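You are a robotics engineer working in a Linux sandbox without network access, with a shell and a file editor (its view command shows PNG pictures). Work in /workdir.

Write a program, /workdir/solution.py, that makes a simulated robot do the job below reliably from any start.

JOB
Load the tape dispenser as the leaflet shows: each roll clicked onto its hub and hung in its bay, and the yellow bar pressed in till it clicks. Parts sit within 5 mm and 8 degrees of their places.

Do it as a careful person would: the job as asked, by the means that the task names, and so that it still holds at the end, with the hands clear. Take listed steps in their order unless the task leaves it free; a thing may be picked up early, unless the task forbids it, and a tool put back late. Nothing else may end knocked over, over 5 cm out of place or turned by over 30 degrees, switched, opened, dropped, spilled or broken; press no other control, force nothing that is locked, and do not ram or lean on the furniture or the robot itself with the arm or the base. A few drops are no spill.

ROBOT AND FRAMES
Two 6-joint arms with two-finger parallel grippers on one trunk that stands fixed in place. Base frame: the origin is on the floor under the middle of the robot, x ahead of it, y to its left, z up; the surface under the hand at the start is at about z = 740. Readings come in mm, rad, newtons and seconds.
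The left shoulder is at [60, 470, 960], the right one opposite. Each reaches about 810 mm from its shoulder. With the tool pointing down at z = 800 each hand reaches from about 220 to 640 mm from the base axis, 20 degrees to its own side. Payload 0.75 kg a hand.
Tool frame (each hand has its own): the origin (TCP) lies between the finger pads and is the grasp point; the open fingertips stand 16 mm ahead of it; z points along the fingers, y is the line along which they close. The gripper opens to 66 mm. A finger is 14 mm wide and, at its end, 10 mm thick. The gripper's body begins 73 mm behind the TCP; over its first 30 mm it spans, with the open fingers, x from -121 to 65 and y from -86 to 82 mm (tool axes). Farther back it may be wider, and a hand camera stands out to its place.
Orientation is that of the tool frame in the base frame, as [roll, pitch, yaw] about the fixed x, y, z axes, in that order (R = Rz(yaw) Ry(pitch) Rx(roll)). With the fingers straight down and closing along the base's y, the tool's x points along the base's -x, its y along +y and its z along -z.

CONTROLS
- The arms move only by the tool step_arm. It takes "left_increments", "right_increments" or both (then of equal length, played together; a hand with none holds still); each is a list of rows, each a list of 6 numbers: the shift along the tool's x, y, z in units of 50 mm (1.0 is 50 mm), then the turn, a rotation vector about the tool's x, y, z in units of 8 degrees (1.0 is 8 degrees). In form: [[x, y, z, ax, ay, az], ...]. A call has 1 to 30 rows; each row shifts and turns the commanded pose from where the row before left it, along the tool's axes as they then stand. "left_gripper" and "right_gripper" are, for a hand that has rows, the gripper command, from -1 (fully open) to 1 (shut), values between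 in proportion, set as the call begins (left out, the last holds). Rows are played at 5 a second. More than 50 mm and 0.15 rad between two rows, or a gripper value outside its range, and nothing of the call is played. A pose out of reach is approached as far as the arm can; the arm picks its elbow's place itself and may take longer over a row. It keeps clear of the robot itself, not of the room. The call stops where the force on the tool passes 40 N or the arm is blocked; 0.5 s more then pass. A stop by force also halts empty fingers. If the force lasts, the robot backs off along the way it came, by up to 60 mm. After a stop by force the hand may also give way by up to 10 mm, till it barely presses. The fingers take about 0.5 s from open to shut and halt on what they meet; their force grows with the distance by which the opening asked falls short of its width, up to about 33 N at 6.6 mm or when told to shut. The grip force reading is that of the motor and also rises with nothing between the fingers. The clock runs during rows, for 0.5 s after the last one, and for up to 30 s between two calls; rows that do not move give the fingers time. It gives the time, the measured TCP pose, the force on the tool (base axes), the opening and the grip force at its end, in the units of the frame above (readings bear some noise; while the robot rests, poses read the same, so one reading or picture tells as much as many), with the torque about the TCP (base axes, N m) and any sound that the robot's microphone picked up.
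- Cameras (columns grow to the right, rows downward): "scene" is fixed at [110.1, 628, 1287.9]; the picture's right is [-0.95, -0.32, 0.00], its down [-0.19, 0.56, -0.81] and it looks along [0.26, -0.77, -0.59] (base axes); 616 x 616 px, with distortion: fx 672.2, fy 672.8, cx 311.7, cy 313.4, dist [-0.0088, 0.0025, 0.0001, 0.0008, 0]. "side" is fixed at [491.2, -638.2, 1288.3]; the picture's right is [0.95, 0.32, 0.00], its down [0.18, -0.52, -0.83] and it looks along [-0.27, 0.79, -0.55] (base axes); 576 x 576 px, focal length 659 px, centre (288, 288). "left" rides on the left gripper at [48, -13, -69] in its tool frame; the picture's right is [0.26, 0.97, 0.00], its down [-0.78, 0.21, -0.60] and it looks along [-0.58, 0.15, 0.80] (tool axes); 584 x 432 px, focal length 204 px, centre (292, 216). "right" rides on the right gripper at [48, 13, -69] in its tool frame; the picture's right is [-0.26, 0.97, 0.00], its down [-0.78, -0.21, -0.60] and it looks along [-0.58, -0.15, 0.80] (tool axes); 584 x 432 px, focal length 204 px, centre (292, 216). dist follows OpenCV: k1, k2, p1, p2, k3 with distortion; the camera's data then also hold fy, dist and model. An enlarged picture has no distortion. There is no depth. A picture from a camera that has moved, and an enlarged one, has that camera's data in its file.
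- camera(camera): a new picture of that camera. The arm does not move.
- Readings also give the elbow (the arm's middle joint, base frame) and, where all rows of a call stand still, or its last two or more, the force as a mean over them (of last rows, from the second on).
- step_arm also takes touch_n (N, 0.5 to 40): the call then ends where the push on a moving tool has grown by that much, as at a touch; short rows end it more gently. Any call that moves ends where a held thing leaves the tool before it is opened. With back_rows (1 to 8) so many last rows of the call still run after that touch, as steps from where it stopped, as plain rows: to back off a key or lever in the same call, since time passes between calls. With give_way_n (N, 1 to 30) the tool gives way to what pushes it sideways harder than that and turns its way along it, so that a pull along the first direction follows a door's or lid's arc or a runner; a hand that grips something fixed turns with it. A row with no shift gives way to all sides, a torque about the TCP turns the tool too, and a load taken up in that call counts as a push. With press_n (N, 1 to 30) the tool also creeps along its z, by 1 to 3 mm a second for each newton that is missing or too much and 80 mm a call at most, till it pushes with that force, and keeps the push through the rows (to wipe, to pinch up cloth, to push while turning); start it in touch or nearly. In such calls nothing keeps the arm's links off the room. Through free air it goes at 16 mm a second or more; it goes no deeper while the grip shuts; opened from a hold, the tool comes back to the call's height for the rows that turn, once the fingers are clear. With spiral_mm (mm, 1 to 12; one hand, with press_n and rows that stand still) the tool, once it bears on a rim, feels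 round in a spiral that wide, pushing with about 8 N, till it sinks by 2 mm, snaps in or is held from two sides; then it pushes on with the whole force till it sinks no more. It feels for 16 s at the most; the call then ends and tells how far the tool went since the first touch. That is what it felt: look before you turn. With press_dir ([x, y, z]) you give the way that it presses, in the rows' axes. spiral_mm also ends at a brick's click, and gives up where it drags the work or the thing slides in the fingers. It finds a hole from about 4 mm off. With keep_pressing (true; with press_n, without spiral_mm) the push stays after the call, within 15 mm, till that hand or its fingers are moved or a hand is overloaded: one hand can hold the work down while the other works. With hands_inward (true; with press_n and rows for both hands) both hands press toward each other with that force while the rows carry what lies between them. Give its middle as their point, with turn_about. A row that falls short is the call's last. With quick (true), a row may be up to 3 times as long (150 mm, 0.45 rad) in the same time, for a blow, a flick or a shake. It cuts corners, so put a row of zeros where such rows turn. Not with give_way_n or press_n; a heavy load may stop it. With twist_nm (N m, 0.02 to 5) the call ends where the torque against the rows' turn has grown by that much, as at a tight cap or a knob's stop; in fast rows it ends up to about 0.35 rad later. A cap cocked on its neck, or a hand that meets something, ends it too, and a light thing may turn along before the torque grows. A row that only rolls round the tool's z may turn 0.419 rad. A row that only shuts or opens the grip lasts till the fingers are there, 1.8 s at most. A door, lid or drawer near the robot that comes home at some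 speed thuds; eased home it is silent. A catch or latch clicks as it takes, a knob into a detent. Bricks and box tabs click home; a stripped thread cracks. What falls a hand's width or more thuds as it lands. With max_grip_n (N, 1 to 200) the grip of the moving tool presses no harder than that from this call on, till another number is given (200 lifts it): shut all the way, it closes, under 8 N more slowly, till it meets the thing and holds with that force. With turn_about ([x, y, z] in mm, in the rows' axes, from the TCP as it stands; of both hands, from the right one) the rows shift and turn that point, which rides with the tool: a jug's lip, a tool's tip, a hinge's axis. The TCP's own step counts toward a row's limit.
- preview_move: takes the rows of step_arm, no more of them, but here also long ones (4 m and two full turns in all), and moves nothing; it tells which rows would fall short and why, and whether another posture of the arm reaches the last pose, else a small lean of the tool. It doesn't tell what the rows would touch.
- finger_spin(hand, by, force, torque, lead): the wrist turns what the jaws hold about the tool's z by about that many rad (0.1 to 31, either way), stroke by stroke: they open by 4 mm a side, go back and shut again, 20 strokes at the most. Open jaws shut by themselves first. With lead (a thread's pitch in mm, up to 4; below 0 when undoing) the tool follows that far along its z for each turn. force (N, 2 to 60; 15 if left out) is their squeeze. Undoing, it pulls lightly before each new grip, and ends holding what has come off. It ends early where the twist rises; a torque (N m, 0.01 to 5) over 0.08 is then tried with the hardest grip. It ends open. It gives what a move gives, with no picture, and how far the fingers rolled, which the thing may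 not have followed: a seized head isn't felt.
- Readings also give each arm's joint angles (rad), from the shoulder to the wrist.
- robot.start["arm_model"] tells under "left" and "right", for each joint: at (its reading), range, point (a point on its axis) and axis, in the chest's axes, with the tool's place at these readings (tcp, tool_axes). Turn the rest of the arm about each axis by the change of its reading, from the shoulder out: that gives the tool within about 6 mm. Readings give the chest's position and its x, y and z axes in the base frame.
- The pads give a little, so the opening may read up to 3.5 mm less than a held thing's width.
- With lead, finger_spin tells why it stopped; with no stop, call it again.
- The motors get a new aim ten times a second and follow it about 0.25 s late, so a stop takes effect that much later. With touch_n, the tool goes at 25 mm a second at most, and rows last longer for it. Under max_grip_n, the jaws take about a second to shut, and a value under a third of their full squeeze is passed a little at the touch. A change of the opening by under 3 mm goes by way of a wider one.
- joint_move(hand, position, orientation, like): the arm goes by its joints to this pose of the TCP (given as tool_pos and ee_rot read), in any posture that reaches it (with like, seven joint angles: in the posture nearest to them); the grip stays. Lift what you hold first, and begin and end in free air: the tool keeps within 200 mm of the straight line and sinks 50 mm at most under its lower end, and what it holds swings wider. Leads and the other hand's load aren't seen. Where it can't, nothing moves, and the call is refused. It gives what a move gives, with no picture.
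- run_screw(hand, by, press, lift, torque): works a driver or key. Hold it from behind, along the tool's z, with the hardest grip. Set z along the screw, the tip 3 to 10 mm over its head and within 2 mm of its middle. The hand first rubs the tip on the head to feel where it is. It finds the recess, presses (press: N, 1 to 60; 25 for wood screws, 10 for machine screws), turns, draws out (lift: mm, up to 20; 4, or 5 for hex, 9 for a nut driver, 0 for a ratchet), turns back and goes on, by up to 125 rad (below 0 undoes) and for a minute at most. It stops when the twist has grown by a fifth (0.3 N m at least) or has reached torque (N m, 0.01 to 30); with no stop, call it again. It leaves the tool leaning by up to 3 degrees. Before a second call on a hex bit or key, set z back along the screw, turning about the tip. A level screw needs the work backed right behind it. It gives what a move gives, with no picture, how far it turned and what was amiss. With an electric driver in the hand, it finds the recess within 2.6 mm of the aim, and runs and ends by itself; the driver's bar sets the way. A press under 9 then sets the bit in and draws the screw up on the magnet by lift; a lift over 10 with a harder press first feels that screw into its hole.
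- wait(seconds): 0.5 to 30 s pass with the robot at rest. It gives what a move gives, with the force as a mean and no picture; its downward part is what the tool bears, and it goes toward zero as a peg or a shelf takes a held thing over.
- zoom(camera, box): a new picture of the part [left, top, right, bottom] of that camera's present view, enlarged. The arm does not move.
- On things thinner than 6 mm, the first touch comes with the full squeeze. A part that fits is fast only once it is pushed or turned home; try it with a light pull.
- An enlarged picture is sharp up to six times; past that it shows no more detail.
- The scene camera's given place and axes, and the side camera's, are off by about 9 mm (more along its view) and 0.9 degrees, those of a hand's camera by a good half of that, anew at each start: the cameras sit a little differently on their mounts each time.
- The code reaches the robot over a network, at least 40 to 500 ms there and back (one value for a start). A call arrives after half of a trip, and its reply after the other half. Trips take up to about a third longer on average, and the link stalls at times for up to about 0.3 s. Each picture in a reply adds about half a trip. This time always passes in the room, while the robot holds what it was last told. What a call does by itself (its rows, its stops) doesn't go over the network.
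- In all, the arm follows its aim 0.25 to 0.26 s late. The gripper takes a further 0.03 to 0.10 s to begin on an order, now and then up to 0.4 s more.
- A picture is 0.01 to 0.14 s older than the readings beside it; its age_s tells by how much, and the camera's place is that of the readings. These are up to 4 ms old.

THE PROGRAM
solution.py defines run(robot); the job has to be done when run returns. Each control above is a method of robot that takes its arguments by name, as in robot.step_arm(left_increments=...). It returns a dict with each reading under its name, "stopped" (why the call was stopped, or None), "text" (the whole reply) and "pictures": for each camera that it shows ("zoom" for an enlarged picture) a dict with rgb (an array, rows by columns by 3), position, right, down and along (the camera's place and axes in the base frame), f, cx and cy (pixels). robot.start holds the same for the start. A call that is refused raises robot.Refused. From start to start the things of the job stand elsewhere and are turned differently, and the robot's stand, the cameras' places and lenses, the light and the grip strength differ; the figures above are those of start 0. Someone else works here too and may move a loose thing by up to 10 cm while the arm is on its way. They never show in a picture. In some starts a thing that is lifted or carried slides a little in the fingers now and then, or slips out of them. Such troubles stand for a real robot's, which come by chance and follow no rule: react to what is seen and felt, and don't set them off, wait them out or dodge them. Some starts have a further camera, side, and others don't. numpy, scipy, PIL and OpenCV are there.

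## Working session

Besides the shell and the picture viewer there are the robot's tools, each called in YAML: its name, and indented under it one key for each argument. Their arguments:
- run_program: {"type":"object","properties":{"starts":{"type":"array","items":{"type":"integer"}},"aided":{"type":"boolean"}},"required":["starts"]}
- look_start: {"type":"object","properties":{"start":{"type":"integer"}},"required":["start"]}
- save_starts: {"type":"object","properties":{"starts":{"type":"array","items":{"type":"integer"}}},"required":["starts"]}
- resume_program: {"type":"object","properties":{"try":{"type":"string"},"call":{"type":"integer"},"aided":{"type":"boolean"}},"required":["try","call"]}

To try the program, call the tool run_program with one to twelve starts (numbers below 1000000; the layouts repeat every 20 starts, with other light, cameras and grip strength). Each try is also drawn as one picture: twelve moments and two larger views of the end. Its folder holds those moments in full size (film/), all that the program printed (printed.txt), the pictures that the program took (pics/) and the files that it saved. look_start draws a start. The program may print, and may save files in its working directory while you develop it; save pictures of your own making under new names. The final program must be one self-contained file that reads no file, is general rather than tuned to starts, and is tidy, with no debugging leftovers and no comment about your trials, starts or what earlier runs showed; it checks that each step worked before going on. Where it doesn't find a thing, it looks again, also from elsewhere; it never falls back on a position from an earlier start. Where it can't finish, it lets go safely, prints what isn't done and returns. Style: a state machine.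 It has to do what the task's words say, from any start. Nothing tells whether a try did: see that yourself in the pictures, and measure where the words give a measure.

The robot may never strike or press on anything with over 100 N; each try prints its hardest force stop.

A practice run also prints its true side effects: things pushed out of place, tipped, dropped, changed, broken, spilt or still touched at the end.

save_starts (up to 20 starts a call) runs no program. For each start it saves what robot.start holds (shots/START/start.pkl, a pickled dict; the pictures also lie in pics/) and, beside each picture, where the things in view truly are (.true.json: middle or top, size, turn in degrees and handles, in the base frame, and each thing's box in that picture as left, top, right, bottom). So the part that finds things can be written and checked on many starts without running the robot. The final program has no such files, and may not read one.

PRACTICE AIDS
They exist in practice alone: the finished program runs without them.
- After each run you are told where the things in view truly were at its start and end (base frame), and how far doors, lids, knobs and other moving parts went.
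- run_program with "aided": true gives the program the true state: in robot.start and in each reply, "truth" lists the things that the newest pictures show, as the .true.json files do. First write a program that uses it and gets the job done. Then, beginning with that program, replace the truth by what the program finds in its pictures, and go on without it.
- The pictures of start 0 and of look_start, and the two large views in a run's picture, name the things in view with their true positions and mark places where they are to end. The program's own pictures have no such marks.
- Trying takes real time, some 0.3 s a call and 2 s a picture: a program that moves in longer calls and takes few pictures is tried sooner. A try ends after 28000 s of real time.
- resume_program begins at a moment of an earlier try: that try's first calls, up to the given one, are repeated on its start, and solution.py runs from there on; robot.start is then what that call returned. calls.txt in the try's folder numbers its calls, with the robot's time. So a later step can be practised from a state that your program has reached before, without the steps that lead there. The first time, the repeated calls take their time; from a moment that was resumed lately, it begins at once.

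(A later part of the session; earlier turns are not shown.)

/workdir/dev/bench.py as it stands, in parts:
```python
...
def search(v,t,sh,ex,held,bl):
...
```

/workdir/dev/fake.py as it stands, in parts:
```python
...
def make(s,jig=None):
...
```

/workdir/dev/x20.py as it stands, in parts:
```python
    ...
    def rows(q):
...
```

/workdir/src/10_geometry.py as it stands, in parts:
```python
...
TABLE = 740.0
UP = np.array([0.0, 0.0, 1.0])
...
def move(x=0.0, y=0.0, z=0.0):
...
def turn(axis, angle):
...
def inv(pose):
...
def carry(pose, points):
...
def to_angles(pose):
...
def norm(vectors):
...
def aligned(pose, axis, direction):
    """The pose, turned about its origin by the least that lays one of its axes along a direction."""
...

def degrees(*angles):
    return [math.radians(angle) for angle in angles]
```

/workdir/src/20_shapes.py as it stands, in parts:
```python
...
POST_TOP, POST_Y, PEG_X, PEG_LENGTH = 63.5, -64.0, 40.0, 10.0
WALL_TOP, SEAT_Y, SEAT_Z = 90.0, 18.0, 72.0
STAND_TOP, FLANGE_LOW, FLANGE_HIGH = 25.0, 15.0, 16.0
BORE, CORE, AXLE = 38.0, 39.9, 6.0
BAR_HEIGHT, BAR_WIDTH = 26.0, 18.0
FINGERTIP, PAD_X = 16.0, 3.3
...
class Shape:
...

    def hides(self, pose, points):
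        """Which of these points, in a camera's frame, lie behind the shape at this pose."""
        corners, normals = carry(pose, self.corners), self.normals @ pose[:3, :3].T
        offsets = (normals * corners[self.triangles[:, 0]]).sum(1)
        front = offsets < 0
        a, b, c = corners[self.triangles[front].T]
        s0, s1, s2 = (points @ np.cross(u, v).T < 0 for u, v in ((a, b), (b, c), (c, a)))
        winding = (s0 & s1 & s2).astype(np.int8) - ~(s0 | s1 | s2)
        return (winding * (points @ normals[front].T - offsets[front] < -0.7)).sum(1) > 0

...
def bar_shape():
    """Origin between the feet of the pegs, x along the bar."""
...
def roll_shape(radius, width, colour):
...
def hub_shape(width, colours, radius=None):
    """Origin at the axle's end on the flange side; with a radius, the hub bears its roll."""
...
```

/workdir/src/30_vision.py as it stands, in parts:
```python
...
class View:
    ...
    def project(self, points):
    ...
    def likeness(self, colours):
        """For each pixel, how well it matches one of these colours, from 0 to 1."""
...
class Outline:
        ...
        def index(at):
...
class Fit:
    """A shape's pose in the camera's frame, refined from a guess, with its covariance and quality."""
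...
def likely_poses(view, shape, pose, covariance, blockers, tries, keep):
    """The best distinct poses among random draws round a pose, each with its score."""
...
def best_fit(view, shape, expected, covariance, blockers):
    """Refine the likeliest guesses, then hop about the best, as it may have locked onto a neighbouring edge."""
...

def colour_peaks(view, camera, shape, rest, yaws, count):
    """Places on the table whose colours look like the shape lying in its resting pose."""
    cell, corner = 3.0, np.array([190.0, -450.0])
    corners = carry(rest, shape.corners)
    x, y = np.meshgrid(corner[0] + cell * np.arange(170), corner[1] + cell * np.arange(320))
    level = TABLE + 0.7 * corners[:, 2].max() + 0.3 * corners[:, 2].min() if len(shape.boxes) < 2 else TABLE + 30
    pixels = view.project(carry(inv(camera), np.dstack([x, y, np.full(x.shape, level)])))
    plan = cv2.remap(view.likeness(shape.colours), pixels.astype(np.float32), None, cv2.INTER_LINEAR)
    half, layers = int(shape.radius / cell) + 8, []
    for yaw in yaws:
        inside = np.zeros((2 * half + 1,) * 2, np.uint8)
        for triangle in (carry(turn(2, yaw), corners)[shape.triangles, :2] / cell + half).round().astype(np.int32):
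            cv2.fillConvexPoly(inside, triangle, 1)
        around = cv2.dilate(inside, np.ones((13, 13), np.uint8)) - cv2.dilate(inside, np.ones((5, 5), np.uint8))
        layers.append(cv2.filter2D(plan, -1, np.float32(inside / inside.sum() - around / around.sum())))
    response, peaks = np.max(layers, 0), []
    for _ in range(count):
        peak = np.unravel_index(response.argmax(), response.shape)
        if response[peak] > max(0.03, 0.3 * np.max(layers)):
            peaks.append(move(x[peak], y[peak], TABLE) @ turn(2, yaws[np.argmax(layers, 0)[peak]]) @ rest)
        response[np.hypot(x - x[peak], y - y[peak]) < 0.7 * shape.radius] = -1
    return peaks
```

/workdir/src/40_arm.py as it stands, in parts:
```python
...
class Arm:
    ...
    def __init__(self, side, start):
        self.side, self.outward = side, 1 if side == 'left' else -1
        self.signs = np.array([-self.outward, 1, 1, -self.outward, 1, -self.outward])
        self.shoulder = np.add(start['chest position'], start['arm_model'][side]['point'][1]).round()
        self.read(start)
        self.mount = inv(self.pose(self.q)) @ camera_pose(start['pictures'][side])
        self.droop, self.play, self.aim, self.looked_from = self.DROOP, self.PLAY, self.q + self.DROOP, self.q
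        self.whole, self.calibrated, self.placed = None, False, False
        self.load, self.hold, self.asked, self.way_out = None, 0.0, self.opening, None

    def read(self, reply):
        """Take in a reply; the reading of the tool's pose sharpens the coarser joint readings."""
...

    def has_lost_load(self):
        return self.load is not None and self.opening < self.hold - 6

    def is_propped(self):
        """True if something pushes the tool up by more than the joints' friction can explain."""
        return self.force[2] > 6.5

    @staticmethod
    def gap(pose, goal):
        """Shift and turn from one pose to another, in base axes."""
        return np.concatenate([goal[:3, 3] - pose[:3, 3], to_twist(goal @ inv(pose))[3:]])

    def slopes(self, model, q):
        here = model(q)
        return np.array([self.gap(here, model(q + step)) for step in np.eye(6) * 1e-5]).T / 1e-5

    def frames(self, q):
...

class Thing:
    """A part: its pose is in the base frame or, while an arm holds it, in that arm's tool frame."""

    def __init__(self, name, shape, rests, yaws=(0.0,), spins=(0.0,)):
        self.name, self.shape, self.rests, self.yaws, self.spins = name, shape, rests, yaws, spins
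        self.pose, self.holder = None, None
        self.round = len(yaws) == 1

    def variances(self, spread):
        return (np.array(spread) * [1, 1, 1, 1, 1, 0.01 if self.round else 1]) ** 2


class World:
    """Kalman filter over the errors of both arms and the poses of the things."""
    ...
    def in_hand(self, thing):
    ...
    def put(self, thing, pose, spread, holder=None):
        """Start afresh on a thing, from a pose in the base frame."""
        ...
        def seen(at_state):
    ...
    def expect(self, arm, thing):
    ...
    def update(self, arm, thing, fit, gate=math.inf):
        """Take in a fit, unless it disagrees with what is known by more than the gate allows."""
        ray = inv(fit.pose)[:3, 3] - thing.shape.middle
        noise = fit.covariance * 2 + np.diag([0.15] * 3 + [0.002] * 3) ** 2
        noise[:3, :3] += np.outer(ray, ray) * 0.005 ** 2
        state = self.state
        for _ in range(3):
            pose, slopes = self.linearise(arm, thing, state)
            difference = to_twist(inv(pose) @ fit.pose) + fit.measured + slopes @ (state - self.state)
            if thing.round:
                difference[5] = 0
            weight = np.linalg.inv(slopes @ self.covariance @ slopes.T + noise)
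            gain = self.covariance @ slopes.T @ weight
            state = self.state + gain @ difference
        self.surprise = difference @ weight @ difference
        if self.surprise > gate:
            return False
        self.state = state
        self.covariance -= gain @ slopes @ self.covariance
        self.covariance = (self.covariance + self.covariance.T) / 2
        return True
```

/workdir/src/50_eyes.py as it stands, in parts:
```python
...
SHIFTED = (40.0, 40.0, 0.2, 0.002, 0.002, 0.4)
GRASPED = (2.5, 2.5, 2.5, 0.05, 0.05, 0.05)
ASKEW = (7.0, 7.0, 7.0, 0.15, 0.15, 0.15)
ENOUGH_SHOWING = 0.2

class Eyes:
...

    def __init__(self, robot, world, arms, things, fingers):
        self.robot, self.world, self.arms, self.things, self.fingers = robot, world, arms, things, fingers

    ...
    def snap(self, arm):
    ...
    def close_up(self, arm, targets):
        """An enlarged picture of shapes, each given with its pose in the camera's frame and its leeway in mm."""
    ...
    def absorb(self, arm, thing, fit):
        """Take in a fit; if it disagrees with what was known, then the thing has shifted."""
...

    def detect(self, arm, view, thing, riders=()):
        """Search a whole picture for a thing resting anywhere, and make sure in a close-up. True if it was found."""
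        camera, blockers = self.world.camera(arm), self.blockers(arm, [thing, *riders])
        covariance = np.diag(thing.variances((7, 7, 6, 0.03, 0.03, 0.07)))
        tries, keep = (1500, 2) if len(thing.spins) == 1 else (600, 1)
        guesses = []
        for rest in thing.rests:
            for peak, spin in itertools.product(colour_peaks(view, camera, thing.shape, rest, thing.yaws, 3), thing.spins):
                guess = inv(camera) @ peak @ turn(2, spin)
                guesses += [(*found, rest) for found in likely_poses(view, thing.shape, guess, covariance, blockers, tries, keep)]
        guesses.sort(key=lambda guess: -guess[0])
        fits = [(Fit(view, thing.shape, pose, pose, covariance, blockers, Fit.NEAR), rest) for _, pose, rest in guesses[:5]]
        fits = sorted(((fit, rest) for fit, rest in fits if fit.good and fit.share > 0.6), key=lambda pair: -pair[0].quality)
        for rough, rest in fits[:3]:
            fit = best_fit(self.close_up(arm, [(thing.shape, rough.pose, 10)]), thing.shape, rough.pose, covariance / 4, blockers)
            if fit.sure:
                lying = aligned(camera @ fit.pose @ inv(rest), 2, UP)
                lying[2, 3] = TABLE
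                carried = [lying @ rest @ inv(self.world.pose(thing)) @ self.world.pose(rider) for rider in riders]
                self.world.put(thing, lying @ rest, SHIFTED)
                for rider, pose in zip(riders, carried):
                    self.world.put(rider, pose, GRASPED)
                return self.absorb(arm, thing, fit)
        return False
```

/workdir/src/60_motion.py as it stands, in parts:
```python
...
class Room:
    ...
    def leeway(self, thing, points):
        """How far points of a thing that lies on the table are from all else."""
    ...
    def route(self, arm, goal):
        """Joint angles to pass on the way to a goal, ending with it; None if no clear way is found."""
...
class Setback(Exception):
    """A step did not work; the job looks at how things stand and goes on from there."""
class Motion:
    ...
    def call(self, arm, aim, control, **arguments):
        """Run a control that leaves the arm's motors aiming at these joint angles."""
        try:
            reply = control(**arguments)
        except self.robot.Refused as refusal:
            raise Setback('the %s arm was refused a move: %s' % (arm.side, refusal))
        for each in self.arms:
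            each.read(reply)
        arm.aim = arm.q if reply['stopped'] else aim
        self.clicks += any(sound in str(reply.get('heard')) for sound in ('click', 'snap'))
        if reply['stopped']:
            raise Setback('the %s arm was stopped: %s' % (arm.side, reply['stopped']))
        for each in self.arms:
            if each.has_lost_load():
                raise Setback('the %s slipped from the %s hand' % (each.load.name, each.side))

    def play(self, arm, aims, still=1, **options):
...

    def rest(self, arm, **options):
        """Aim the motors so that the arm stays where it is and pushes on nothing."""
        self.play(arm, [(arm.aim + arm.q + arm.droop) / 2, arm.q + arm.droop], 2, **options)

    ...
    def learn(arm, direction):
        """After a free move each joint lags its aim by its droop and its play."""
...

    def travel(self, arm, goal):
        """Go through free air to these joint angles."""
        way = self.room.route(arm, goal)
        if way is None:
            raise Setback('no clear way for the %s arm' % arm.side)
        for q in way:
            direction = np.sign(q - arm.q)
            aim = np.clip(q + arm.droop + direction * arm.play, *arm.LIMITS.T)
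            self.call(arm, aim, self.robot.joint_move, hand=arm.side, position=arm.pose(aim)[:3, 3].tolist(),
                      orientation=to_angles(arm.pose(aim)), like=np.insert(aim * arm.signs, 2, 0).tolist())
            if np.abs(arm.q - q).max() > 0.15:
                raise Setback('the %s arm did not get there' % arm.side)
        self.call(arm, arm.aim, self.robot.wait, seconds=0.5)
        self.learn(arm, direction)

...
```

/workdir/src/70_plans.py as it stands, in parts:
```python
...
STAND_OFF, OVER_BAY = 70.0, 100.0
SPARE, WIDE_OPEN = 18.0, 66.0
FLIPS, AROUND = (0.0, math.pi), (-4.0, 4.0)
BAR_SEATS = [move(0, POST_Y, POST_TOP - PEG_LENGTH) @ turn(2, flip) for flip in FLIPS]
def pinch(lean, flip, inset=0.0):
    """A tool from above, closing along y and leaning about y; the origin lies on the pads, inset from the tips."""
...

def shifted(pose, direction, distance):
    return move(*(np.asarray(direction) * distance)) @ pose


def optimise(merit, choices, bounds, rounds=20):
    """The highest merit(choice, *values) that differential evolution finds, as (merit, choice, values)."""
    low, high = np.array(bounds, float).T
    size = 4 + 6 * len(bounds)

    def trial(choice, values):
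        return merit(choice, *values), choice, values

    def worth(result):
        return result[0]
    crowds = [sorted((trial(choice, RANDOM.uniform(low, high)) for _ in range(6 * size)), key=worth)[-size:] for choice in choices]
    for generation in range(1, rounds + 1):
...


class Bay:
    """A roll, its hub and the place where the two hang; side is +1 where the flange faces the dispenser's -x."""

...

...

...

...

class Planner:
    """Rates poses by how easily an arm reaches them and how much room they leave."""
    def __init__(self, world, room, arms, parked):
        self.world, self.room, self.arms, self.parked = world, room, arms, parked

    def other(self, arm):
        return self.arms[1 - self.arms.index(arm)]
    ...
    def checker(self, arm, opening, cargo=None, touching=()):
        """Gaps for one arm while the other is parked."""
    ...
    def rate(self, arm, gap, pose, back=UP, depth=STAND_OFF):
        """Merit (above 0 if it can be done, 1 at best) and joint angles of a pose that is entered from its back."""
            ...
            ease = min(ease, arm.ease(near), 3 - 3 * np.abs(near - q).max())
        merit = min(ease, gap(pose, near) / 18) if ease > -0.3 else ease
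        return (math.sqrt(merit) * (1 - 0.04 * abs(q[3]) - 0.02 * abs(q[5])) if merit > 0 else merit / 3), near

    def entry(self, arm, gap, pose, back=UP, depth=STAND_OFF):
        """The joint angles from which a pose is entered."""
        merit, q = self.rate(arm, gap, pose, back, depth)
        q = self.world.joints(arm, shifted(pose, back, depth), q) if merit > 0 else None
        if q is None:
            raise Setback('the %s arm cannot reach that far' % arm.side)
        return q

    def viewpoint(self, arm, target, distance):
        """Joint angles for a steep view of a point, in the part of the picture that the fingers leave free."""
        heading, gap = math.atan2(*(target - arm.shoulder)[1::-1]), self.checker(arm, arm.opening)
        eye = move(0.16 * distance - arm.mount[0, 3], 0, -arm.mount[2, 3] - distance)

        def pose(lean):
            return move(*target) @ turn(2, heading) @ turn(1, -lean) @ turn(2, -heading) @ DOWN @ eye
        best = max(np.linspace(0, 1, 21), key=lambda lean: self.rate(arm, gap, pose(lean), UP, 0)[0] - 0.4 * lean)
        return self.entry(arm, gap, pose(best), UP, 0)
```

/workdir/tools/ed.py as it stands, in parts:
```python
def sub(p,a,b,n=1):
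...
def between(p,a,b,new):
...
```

```bash
cd /workdir && cp -r src src_v1 && python - <<'E'
exec(open('/workdir/tools/ed.py').read())
# ---- vision
s=open('/workdir/src/30_vision.py').read(); i=s.index('def colour_peaks')
open('/workdir/src/30_vision.py','w').write(s[:i]+'''def colour_peaks(view, camera, shape, attitudes, favour, keep):
    """Poses on the table where the picture's colours look like the shape: the best attitudes at up to three places."""
    cell, half = 3.0, int(shape.radius / 3.0) + 8
    x, y = np.meshgrid(190 + cell * np.arange(170), -450 + cell * np.arange(320))
    level = TABLE + carry(attitudes[0], shape.corners)[:, 2].mean()
    pixels = view.project(carry(inv(camera), np.dstack([x, y, np.full(x.shape, level)])))
    plan = cv2.remap(view.likeness(shape.colours), pixels.astype(np.float32), None, cv2.INTER_LINEAR)
    plan, layers = plan * np.float32(favour(x, y)), []
    for attitude in attitudes:
        inside = np.zeros((2 * half + 1,) * 2, np.uint8)
        for triangle in (carry(attitude, shape.corners)[shape.triangles, :2] / cell + half).round().astype(np.int32):
            cv2.fillConvexPoly(inside, triangle, 1)
        around = cv2.dilate(inside, np.ones((13, 13), np.uint8)) - cv2.dilate(inside, np.ones((5, 5), np.uint8))
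        layers.append(cv2.filter2D(plan, -1, np.float32(inside / inside.sum() - around / around.sum())))
    layers, peaks = np.array(layers), []
    least = max(0.02, 0.15 * layers.max())
    for _ in range(3):
        peak = np.unravel_index(layers.argmax(), layers.shape)
        if layers[peak] < least:
            break
        near = np.hypot(x - x[peak[1:]], y - y[peak[1:]]) < 0.7 * shape.radius
        local, layers[:, near] = layers[:, near], -1
        peaks += [move(x[near][local[k].argmax()], y[near][local[k].argmax()], TABLE) @ attitudes[k]
                  for k in np.argsort(-local.max(1))[:keep]]
    return peaks


''')
sub('src/20_shapes.py','''    def hides(self, pose, points):''','''    def lowest(self, pose):
        return carry(pose, self.corners)[:, 2].min()

    def laid(self, rotation):
        """The pose with this rotation in which the shape just touches z = 0 under its middle."""
        pose = rotation @ move(*-self.middle)
        return move(z=-self.lowest(pose)) @ pose

    def hides(self, pose, points):''')
# ---- things
between('src/40_arm.py','class Thing:','    def variances','''class Thing:
    """Something in sight: its pose is in the base frame or, while an arm holds it, in that arm's tool frame.

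    rests are its stable poses over the table, the usual one first; yaws and spins are the turns to search by
    colour and by outline. tumbles are all the attitudes it may have after a fall, twins the poses that look alike.
    """

    def __init__(self, name, shape, rests, yaws=(0.0,), spins=(0.0,), tumbles=(), twins=()):
        self.name, self.shape, self.rests, self.yaws, self.spins = name, shape, rests, yaws, spins
        self.tumbles, self.twins = [shape.laid(rotation) for rotation in tumbles], twins
        self.pose, self.holder, self.round = None, None, len(yaws) == 1

''')
sub('src/40_arm.py',"self.load, self.hold, self.asked, self.way_out = None, 0.0, self.opening, None","self.load, self.way, self.hold, self.asked, self.way_out = None, None, 0.0, self.opening, None")
sub('src/40_arm.py','''        self.surprise = difference @ weight @ difference
        if self.surprise > gate:''','''        if difference @ weight @ difference > gate:''')
# ---- eyes
sub('src/50_eyes.py','''    def __init__(self, robot, world, arms, things, fingers):
        self.robot, self.world, self.arms, self.things, self.fingers = robot, world, arms, things, fingers''','''    def __init__(self, robot, world, room, fingers):
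        self.robot, self.world, self.room, self.fingers = robot, world, room, fingers
        self.arms, self.things = room.arms, room.things''')
sub('src/50_eyes.py','ENOUGH_SHOWING = 0.2','ROUGH = (7.0, 7.0, 6.0, 0.03, 0.03, 0.07)\nENOUGH_SHOWING = 0.2')
s=open('/workdir/src/50_eyes.py').read(); i=s.index('    def detect(')
open('/workdir/src/50_eyes.py','w').write(s[:i]+'''    def search(self, arm, view, thing, blockers, fallen, hints):
        """Likely poses of a thing in a whole picture, the best first. One that has fallen may lie anyhow and on anything."""
        camera, shape = self.world.camera(arm), thing.shape
        upright = [turn(2, yaw) @ thing.rests[0] for yaw in thing.yaws]
        poses = [pose @ turn(2, spin) for pose in colour_peaks(view, camera, shape, upright, self.room.favour, 1) for spin in thing.spins]
        for pose in colour_peaks(view, camera, shape, thing.tumbles, self.room.favour, 36) if fallen else []:
            ray = camera[:3, 3] - carry(pose, shape.middle)
            poses += [shifted(pose, ray / ray[2], height) for height in (0, 35, 70)]
        covariance = np.diag(thing.variances(ASKEW if fallen else ROUGH))
        tries, keep = (1500, 2) if len(poses) < 10 else (600, 1)
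        guesses = sorted((guess for pose in poses + hints
                          for guess in likely_poses(view, shape, inv(camera) @ pose, covariance, blockers, tries, keep)),
                         key=lambda guess: -guess[0])
        fits = [Fit(view, shape, pose, pose, covariance, blockers, Fit.NEAR) for _, pose in guesses[:30 if fallen else 5]]
        fits = sorted((fit for fit in fits if fit.good and fit.share > (0.35 if fallen else 0.6)), key=lambda fit: -fit.quality)
        return [fit.pose for fit in fits]

    def identify(self, arm, thing, poses, blockers, fallen):
        """The best fit in close-ups of a thing at these poses in the camera's frame; None if there is no sure one."""
        camera, shape, fits = self.world.camera(arm), thing.shape, []
        covariance = np.diag(thing.variances(ASKEW if fallen else np.array(ROUGH) / 2))
        for pose in poses:
            view = self.close_up(arm, [(shape, pose, 10)])
            fit = best_fit(view, shape, pose, covariance, blockers)
            rivals = [best_fit(view, shape, fit.pose @ twin, covariance, blockers) for twin in thing.twins] if fallen else []
            fits += [each for each in [fit] + rivals if each.sure and (not fallen or shape.lowest(camera @ each.pose) > TABLE - 14)]
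            if fits and not fallen:
                break
        return max(fits, key=lambda each: each.quality, default=None)

    def adopt(self, arm, thing, fit, riders=()):
        """Start afresh on a thing from a fit, taking it to rest on the table where it looks so."""
        pose = self.world.camera(arm) @ fit.pose
        rest = max(thing.rests, key=lambda each: (pose @ inv(each))[2, 2])
        footing, spread = pose @ inv(rest), 3 * np.array(ASKEW)
        if not thing.tumbles or footing[2, 2] > 0.975 and abs(footing[2, 3] - TABLE) < (14 if arm.placed else 40):
            footing[2, 3] = TABLE
            pose, spread = aligned(footing, 2, UP) @ rest, SHIFTED
        carried = [pose @ inv(self.world.pose(thing)) @ self.world.pose(rider) for rider in riders]
        self.world.put(thing, pose, spread)
        for rider, rider_pose in zip(riders, carried):
            self.world.put(rider, rider_pose, GRASPED)
        return self.absorb(arm, thing, fit)

    def detect(self, arm, view, thing, riders, fallen, hints):
        """Search a whole picture for a thing and make sure in a close-up. True if it was found."""
        blockers = self.blockers(arm, [thing, *riders])
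        fit = self.identify(arm, thing, self.search(arm, view, thing, blockers, fallen, hints)[:3], blockers, fallen)
        return fit is not None and self.adopt(arm, thing, fit, riders)

    def examine(self, arm, thing):
        """Make sure from close by which way up a fallen thing lies. True if that could be seen."""
        self.snap(arm)
        fit = self.identify(arm, thing, [self.world.expect(arm, thing)[0]], self.blockers(arm, [thing]), True)
        return fit is not None and self.adopt(arm, thing, fit)


''')
# ---- room / motion
sub('src/60_motion.py','''    @staticmethod
    def links(''','''    def favour(self, x, y):
        """How likely a part is to lie at these places."""
        return (x < self.back + 15) * np.where((y < self.left) & (y > self.right + 75), 1.0, 0.3)

    @staticmethod
    def links(''')
sub('src/60_motion.py','''        try:
            reply = control(**arguments)
        except self.robot.Refused as refusal:
            raise Setback('the %s arm was refused a move: %s' % (arm.side, refusal))
''','''        reply = control(**arguments)
''')
between('src/60_motion.py','    def travel(','        self.call(arm, arm.aim, self.robot.wait','''    def swing(self, arm, aim):
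        """Turn all joints evenly; where the robot's own planner finds no way, play that move as rows."""
        try:
            self.call(arm, aim, self.robot.joint_move, hand=arm.side, position=arm.pose(aim)[:3, 3].tolist(),
                      orientation=to_angles(arm.pose(aim)), like=np.insert(aim * arm.signs, 2, 0).tolist())
        except self.robot.Refused:
            count = int(np.abs(aim - arm.aim) @ (1.8, 1.8, 1.5, 1, 1, 1) / 0.14) + 1
            aims = np.linspace(arm.aim, aim, count + 1)[1:]
            for first in range(0, count, 25):
                self.play(arm, list(aims[first:first + 25]))

    def travel(self, arm, goal):
        """Go through free air to these joint angles."""
        way = self.room.route(arm, goal)
        if way is None:
            raise Setback('no clear way for the %s arm' % arm.side)
        for q in way:
            direction = np.sign(q - arm.q)
            self.swing(arm, np.clip(q + arm.droop + direction * arm.play, *arm.LIMITS.T))
            if np.abs(arm.q - q).max() > 0.15:
                raise Setback('the %s arm did not get there' % arm.side)
''')
sub('src/60_motion.py','''        self.call(arm, arm.aim, self.robot.wait, seconds=0.5)
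        self.learn(arm, direction)''','''        self.pause(arm)
        self.learn(arm, direction)''')
sub('src/60_motion.py','''    def rest(self, arm, **options):''','''    def pause(self, arm):
        self.call(arm, arm.aim, self.robot.wait, seconds=0.5)

    def rest(self, arm, **options):''')
sub('src/10_geometry.py','''def degrees(''','''def shifted(pose, direction, distance):
    return move(*(np.asarray(direction) * distance)) @ pose


def about(point, rotation):
    return move(*point) @ rotation @ inv(move(*point))


def degrees(''')
# ---- plans
sub('src/70_plans.py','''def shifted(pose, direction, distance):
    return move(*(np.asarray(direction) * distance)) @ pose


''','')
sub('src/70_plans.py',"size = 4 + 6 * len(bounds)","size = 4 + 6 * np.count_nonzero(high - low)")
between('src/70_plans.py','class Bay:','class Planner:','''def axis_turns(most):
    """Rotations that tip a round thing's axis every way, by up to so many degrees."""
    return [turn(2, around) @ turn(1, tip) for tip in degrees(*range(0, most + 1, 18))
            for around in np.linspace(0, 2 * math.pi, 1 + int(17 * math.sin(tip)), endpoint=False)]


class Way:
    """One way to hold a part. In its frame the pads meet at the origin, close along y and come from +z.

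    The number where, from -4 to 4, slides that frame along a straight part or turns it about a round one.
    """

    def __init__(self, width, frame, slide=0.0, aside=0.0):
        self.width, self.frame, self.slide, self.aside = width, frame, slide, aside

    def at(self, where):
        return (move(where * self.slide) if self.slide else turn(2, where)) @ self.frame

    def grip(self, flip, lean, where, shallow=0.0, tilt=0.0, skew=0.0):
        """The tool in the part's frame. With tilt or skew, the part turns to the closing fingers."""
        return (self.at(where) @ move(z=2.5 * abs(math.sin(lean))) @ turn(2, skew) @ turn(0, tilt)
                @ pinch(lean, flip, 5 - shallow) @ move(self.aside))

    def cost(self, lean, where, shallow=0.0, tilt=0.0, skew=0.0):
        return 0.25 * abs(lean) + (where * self.slide / 150) ** 2 + 0.03 * shallow + 0.3 * abs(tilt) + 0.4 * abs(skew)


def rim_way(width, middle):
    return Way(width, move(41, 0, middle) @ turn(1, math.pi / 2) @ turn(2, math.pi / 2))


class Part(Thing):
    """A thing that is carried to its base. Only the first of its ways lets it be put there.

    goal(hold, there) is the tool's pose in the base's frame as it does so, given the tool's pose in the
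    part's frame and a number from -4 to 4 for what is left free.
    """

    bounds, stand_off, there_cost = [(-0.8, 0.8), AROUND, (0, 0), (0, 0), (0, 0)], STAND_OFF, 0.0


class Bar(Part):
    bounds, placing = [(-0.7, 0.7), AROUND, (0, 3), (-0.45, 0.45), (-0.35, 0.35)], 'set_bar'

    def __init__(self, dispenser):
        shape, faces = bar_shape(), [turn(0, angle) for angle in degrees(0, 90, 180, 270)]
        tumbles = [turn(2, yaw) @ turn(1, pitch) @ face for yaw in degrees(*range(0, 180, 12))
                   for pitch in degrees(0, -20, 20, -40, 40, -65, 65) for face in faces]
        super().__init__('bar', shape, [shape.laid(face) for face in faces], degrees(*range(0, 180, 6)), (0.0,), tumbles,
                         [about((0, 0, 18), face) for face in faces[1:]])
        self.base = dispenser
        self.ways = [Way(width, move(z=18) @ face @ move(z=1), slide)
                     for face, width, slide in zip(faces, (BAR_WIDTH, BAR_HEIGHT - PEG_LENGTH) * 2, (12, 6) * 2)]

    def goal(self, hold, there):
        return BAR_SEATS[int(there > 0)] @ hold


class Roll(Part):
    placing = 'set_roll'

    def __init__(self, name, radius, width, colour, hub):
        super().__init__(name, roll_shape(radius, width, colour), [move()], tumbles=axis_turns(90))
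        self.base, self.width = hub, width
        self.ways = [Way(radius - BORE, move((BORE + radius) / 2, 0, width - 5) @ turn(2, math.pi / 2), aside=PAD_X),
                     rim_way(width, width / 2)]

    def goal(self, hold, there):
        """The roll goes down over its hub until the inner finger is nearly on the drum."""
        lowest = carry(hold, [(-2, 0, FINGERTIP), (8.5, 0, FINGERTIP)])[:, 2].min()
        return move(z=FLANGE_HIGH + self.width + 3 - lowest) @ turn(2, there) @ hold

    def thumbs(self, lean, flip):
        """The wide open fingers with their tips on the roll's upper face."""
        return move(26 - 4 * math.tanh(9 * lean), 0, self.width + 5 * abs(math.sin(lean))) @ pinch(lean, flip)


class Reel(Part):
    """A roll clicked onto its hub. It hangs at the dispenser's x; side is +1 where its flange faces -x."""

    stand_off, there_cost, placing = OVER_BAY, 0.06, 'hang_reel'

    def __init__(self, name, radius, width, colours, dispenser, x, side):
        shape = hub_shape(width, colours, radius)
        over = about(shape.middle, turn(0, math.pi))
        super().__init__(name, shape, [move(z=STAND_TOP)], tumbles=axis_turns(180), twins=[over])
        self.base, self.radius, self.x, self.side = dispenser, radius, x, side
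        axle = move(z=FLANGE_HIGH + width + 7)
        self.ways = [rim_way(width + 1, shape.middle[2] - 0.5), Way(2 * AXLE, axle), Way(2 * AXLE, over @ axle)]

    def seat(self, lean=0.0):
        """The hung reel in the dispenser's frame, its x axis leaning from the vertical about the axle."""
        return (move(self.x, SEAT_Y, SEAT_Z) @ turn(0, lean) @ turn(1, self.side * math.pi / 2)
                @ turn(2, math.pi * (self.side > 0)) @ move(*-self.shape.middle))

    def goal(self, hold, there):
        return move(0.5 * self.side) @ self.seat(0.24 * there) @ turn(2, -math.atan2(-hold[1, 2], -hold[0, 2])) @ hold


class Bay:
    """What goes into one bay: at first a hub and a roll, later the reel that they make."""

    def __init__(self, label, hub_label, radius, width, colours, dispenser, x, side):
        self.hub = Thing(hub_label + ' hub', hub_shape(width, colours[1:]), [move(z=STAND_TOP)])
        self.roll = Roll(label + ' roll', radius, width, colours[0], self.hub)
        self.reel = Reel(label + ' reel', radius, width, colours, dispenser, x, side)
        self.parts, self.clicks, self.presses = [self.hub, self.roll], 0, 0


''')
sub('src/70_plans.py','''        self.world, self.room, self.arms, self.parked = world, room, arms, parked
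''','''        self.world, self.room, self.arms, self.parked = world, room, arms, parked
        self.failures = []
''')
sub('src/70_plans.py','''        merit = min(ease, gap(pose, near) / 18) if ease > -0.3 else ease
        return (math.sqrt(merit) * (1 - 0.04 * abs(q[3]) - 0.02 * abs(q[5])) if merit > 0 else merit / 3), near
''','''        merit = min(ease, gap(pose, near) / 18) if ease > -0.3 else ease
        if merit > 0 and back[2] < 0.95:
            merit = min(merit, gap(shifted(pose, back, depth), near) / 18)
        if merit <= 0:
            return merit / 3, near
        repeats = sum(norm(arm.gap(failed, pose) * (1, 1, 1, 60, 60, 60)) < 25 for failed in self.failures)
        return math.sqrt(merit) * (1 - 0.04 * abs(q[3]) - 0.02 * abs(q[5])) * 0.6 ** max(repeats - 1, 0), near

    def placing(self, arm, part):
        """A function of a hold and of where it goes that rates the placing of a part."""
        gap, base = self.checker(arm, part.ways[0].width + 13, touching=[part, part.base]), self.world.pose(part.base)

        def merit(hold, there):
            return self.rate(arm, gap, base @ part.goal(hold, there), UP, part.stand_off)[0] - part.there_cost * abs(there)
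        return merit

    def best_place(self, arm, part):
        """How well and where an arm can place the part as it holds it now."""
        worth, _, (there,) = optimise(self.placing(arm, part), [inv(self.world.in_hand(part))], [AROUND], 6)
        return worth, there

    def best_holds(self, arm, part):
        """How well an arm could place a part, and with what lean, for each flip of the hand."""
        way, placing = part.ways[0], self.placing(arm, part)

        def merit(flip, lean, there):
            return placing(way.grip(flip, lean, 0), there) - way.cost(lean, 0)
        leans = (0, 0) if isinstance(part, Reel) else part.bounds[0]
        return [(worth, flip, how[0]) for worth, flip, how in (optimise(merit, [flip], [leans, AROUND], 6) for flip in FLIPS)]

    def best_grip(self, part):
        """Arm, way, flip and the rest of a grip: one that also places the part if there is any, else one to hand it over."""
        lying = self.world.pose(part)
        ways = [way for way in part.ways if max((lying @ way.at(where))[2, 2] for where in range(-3, 4)) > 0.5]
        gaps = {(arm, way): self.checker(arm, way.width + SPARE, touching=[part]) for arm in self.arms for way in ways}
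        placing = {arm: self.placing(arm, part) for arm in self.arms}

        def picking(arm, way, flip, lean, where, shallow, tilt, skew):
            frame = lying @ way.at(where)
            worth = self.rate(arm, gaps[arm, way], lying @ way.grip(flip, lean, where, shallow, tilt, skew), frame[:3, 2])[0]
            if worth > 0 and skew:
                turned = carry(frame @ turn(2, skew) @ inv(way.at(where)), part.shape.hull)
                worth = min(worth, max(self.room.leeway(part, turned) / 6 + 0.3, 0.5 - 10 * abs(skew)))
            return worth - 0.5 * (1 - frame[2, 2])

        def direct(choice, there, *how):
            (arm, way, flip), worth = choice, picking(*choice, *how)
            return (min(worth, placing[arm](way.grip(flip, *how[:3]), there)) if worth > 0 else worth) - way.cost(*how)

        def indirect(choice, *how):
            (arm, way, _), worth = choice, picking(*choice, *how) - choice[1].cost(*how)
            return max(min(worth, able[self.other(arm)]), 0.4 * min(worth, able[arm])) + 0.1 * worth
        rounds, best = 35 if part.ways[0].slide else 20, (-math.inf,)
        if part.ways[0] in ways:
            worth, choice, how = optimise(direct, list(itertools.product(self.arms, ways[:1], FLIPS)), [AROUND, *part.bounds], rounds)
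            best = worth, choice, how[1:]
        if best[0] < 0.25:
            able = {arm: max(self.best_holds(arm, part))[0] for arm in self.arms}
            other = optimise(indirect, list(itertools.product(self.arms, ways, FLIPS)), part.bounds, rounds)
            best = other if other[0] > best[0] + 0.25 else best
        return (*best[1], best[2])
''')
E
grep -n "surprise" -r src dev/dbg.py | wc -l
```

```text
6
```

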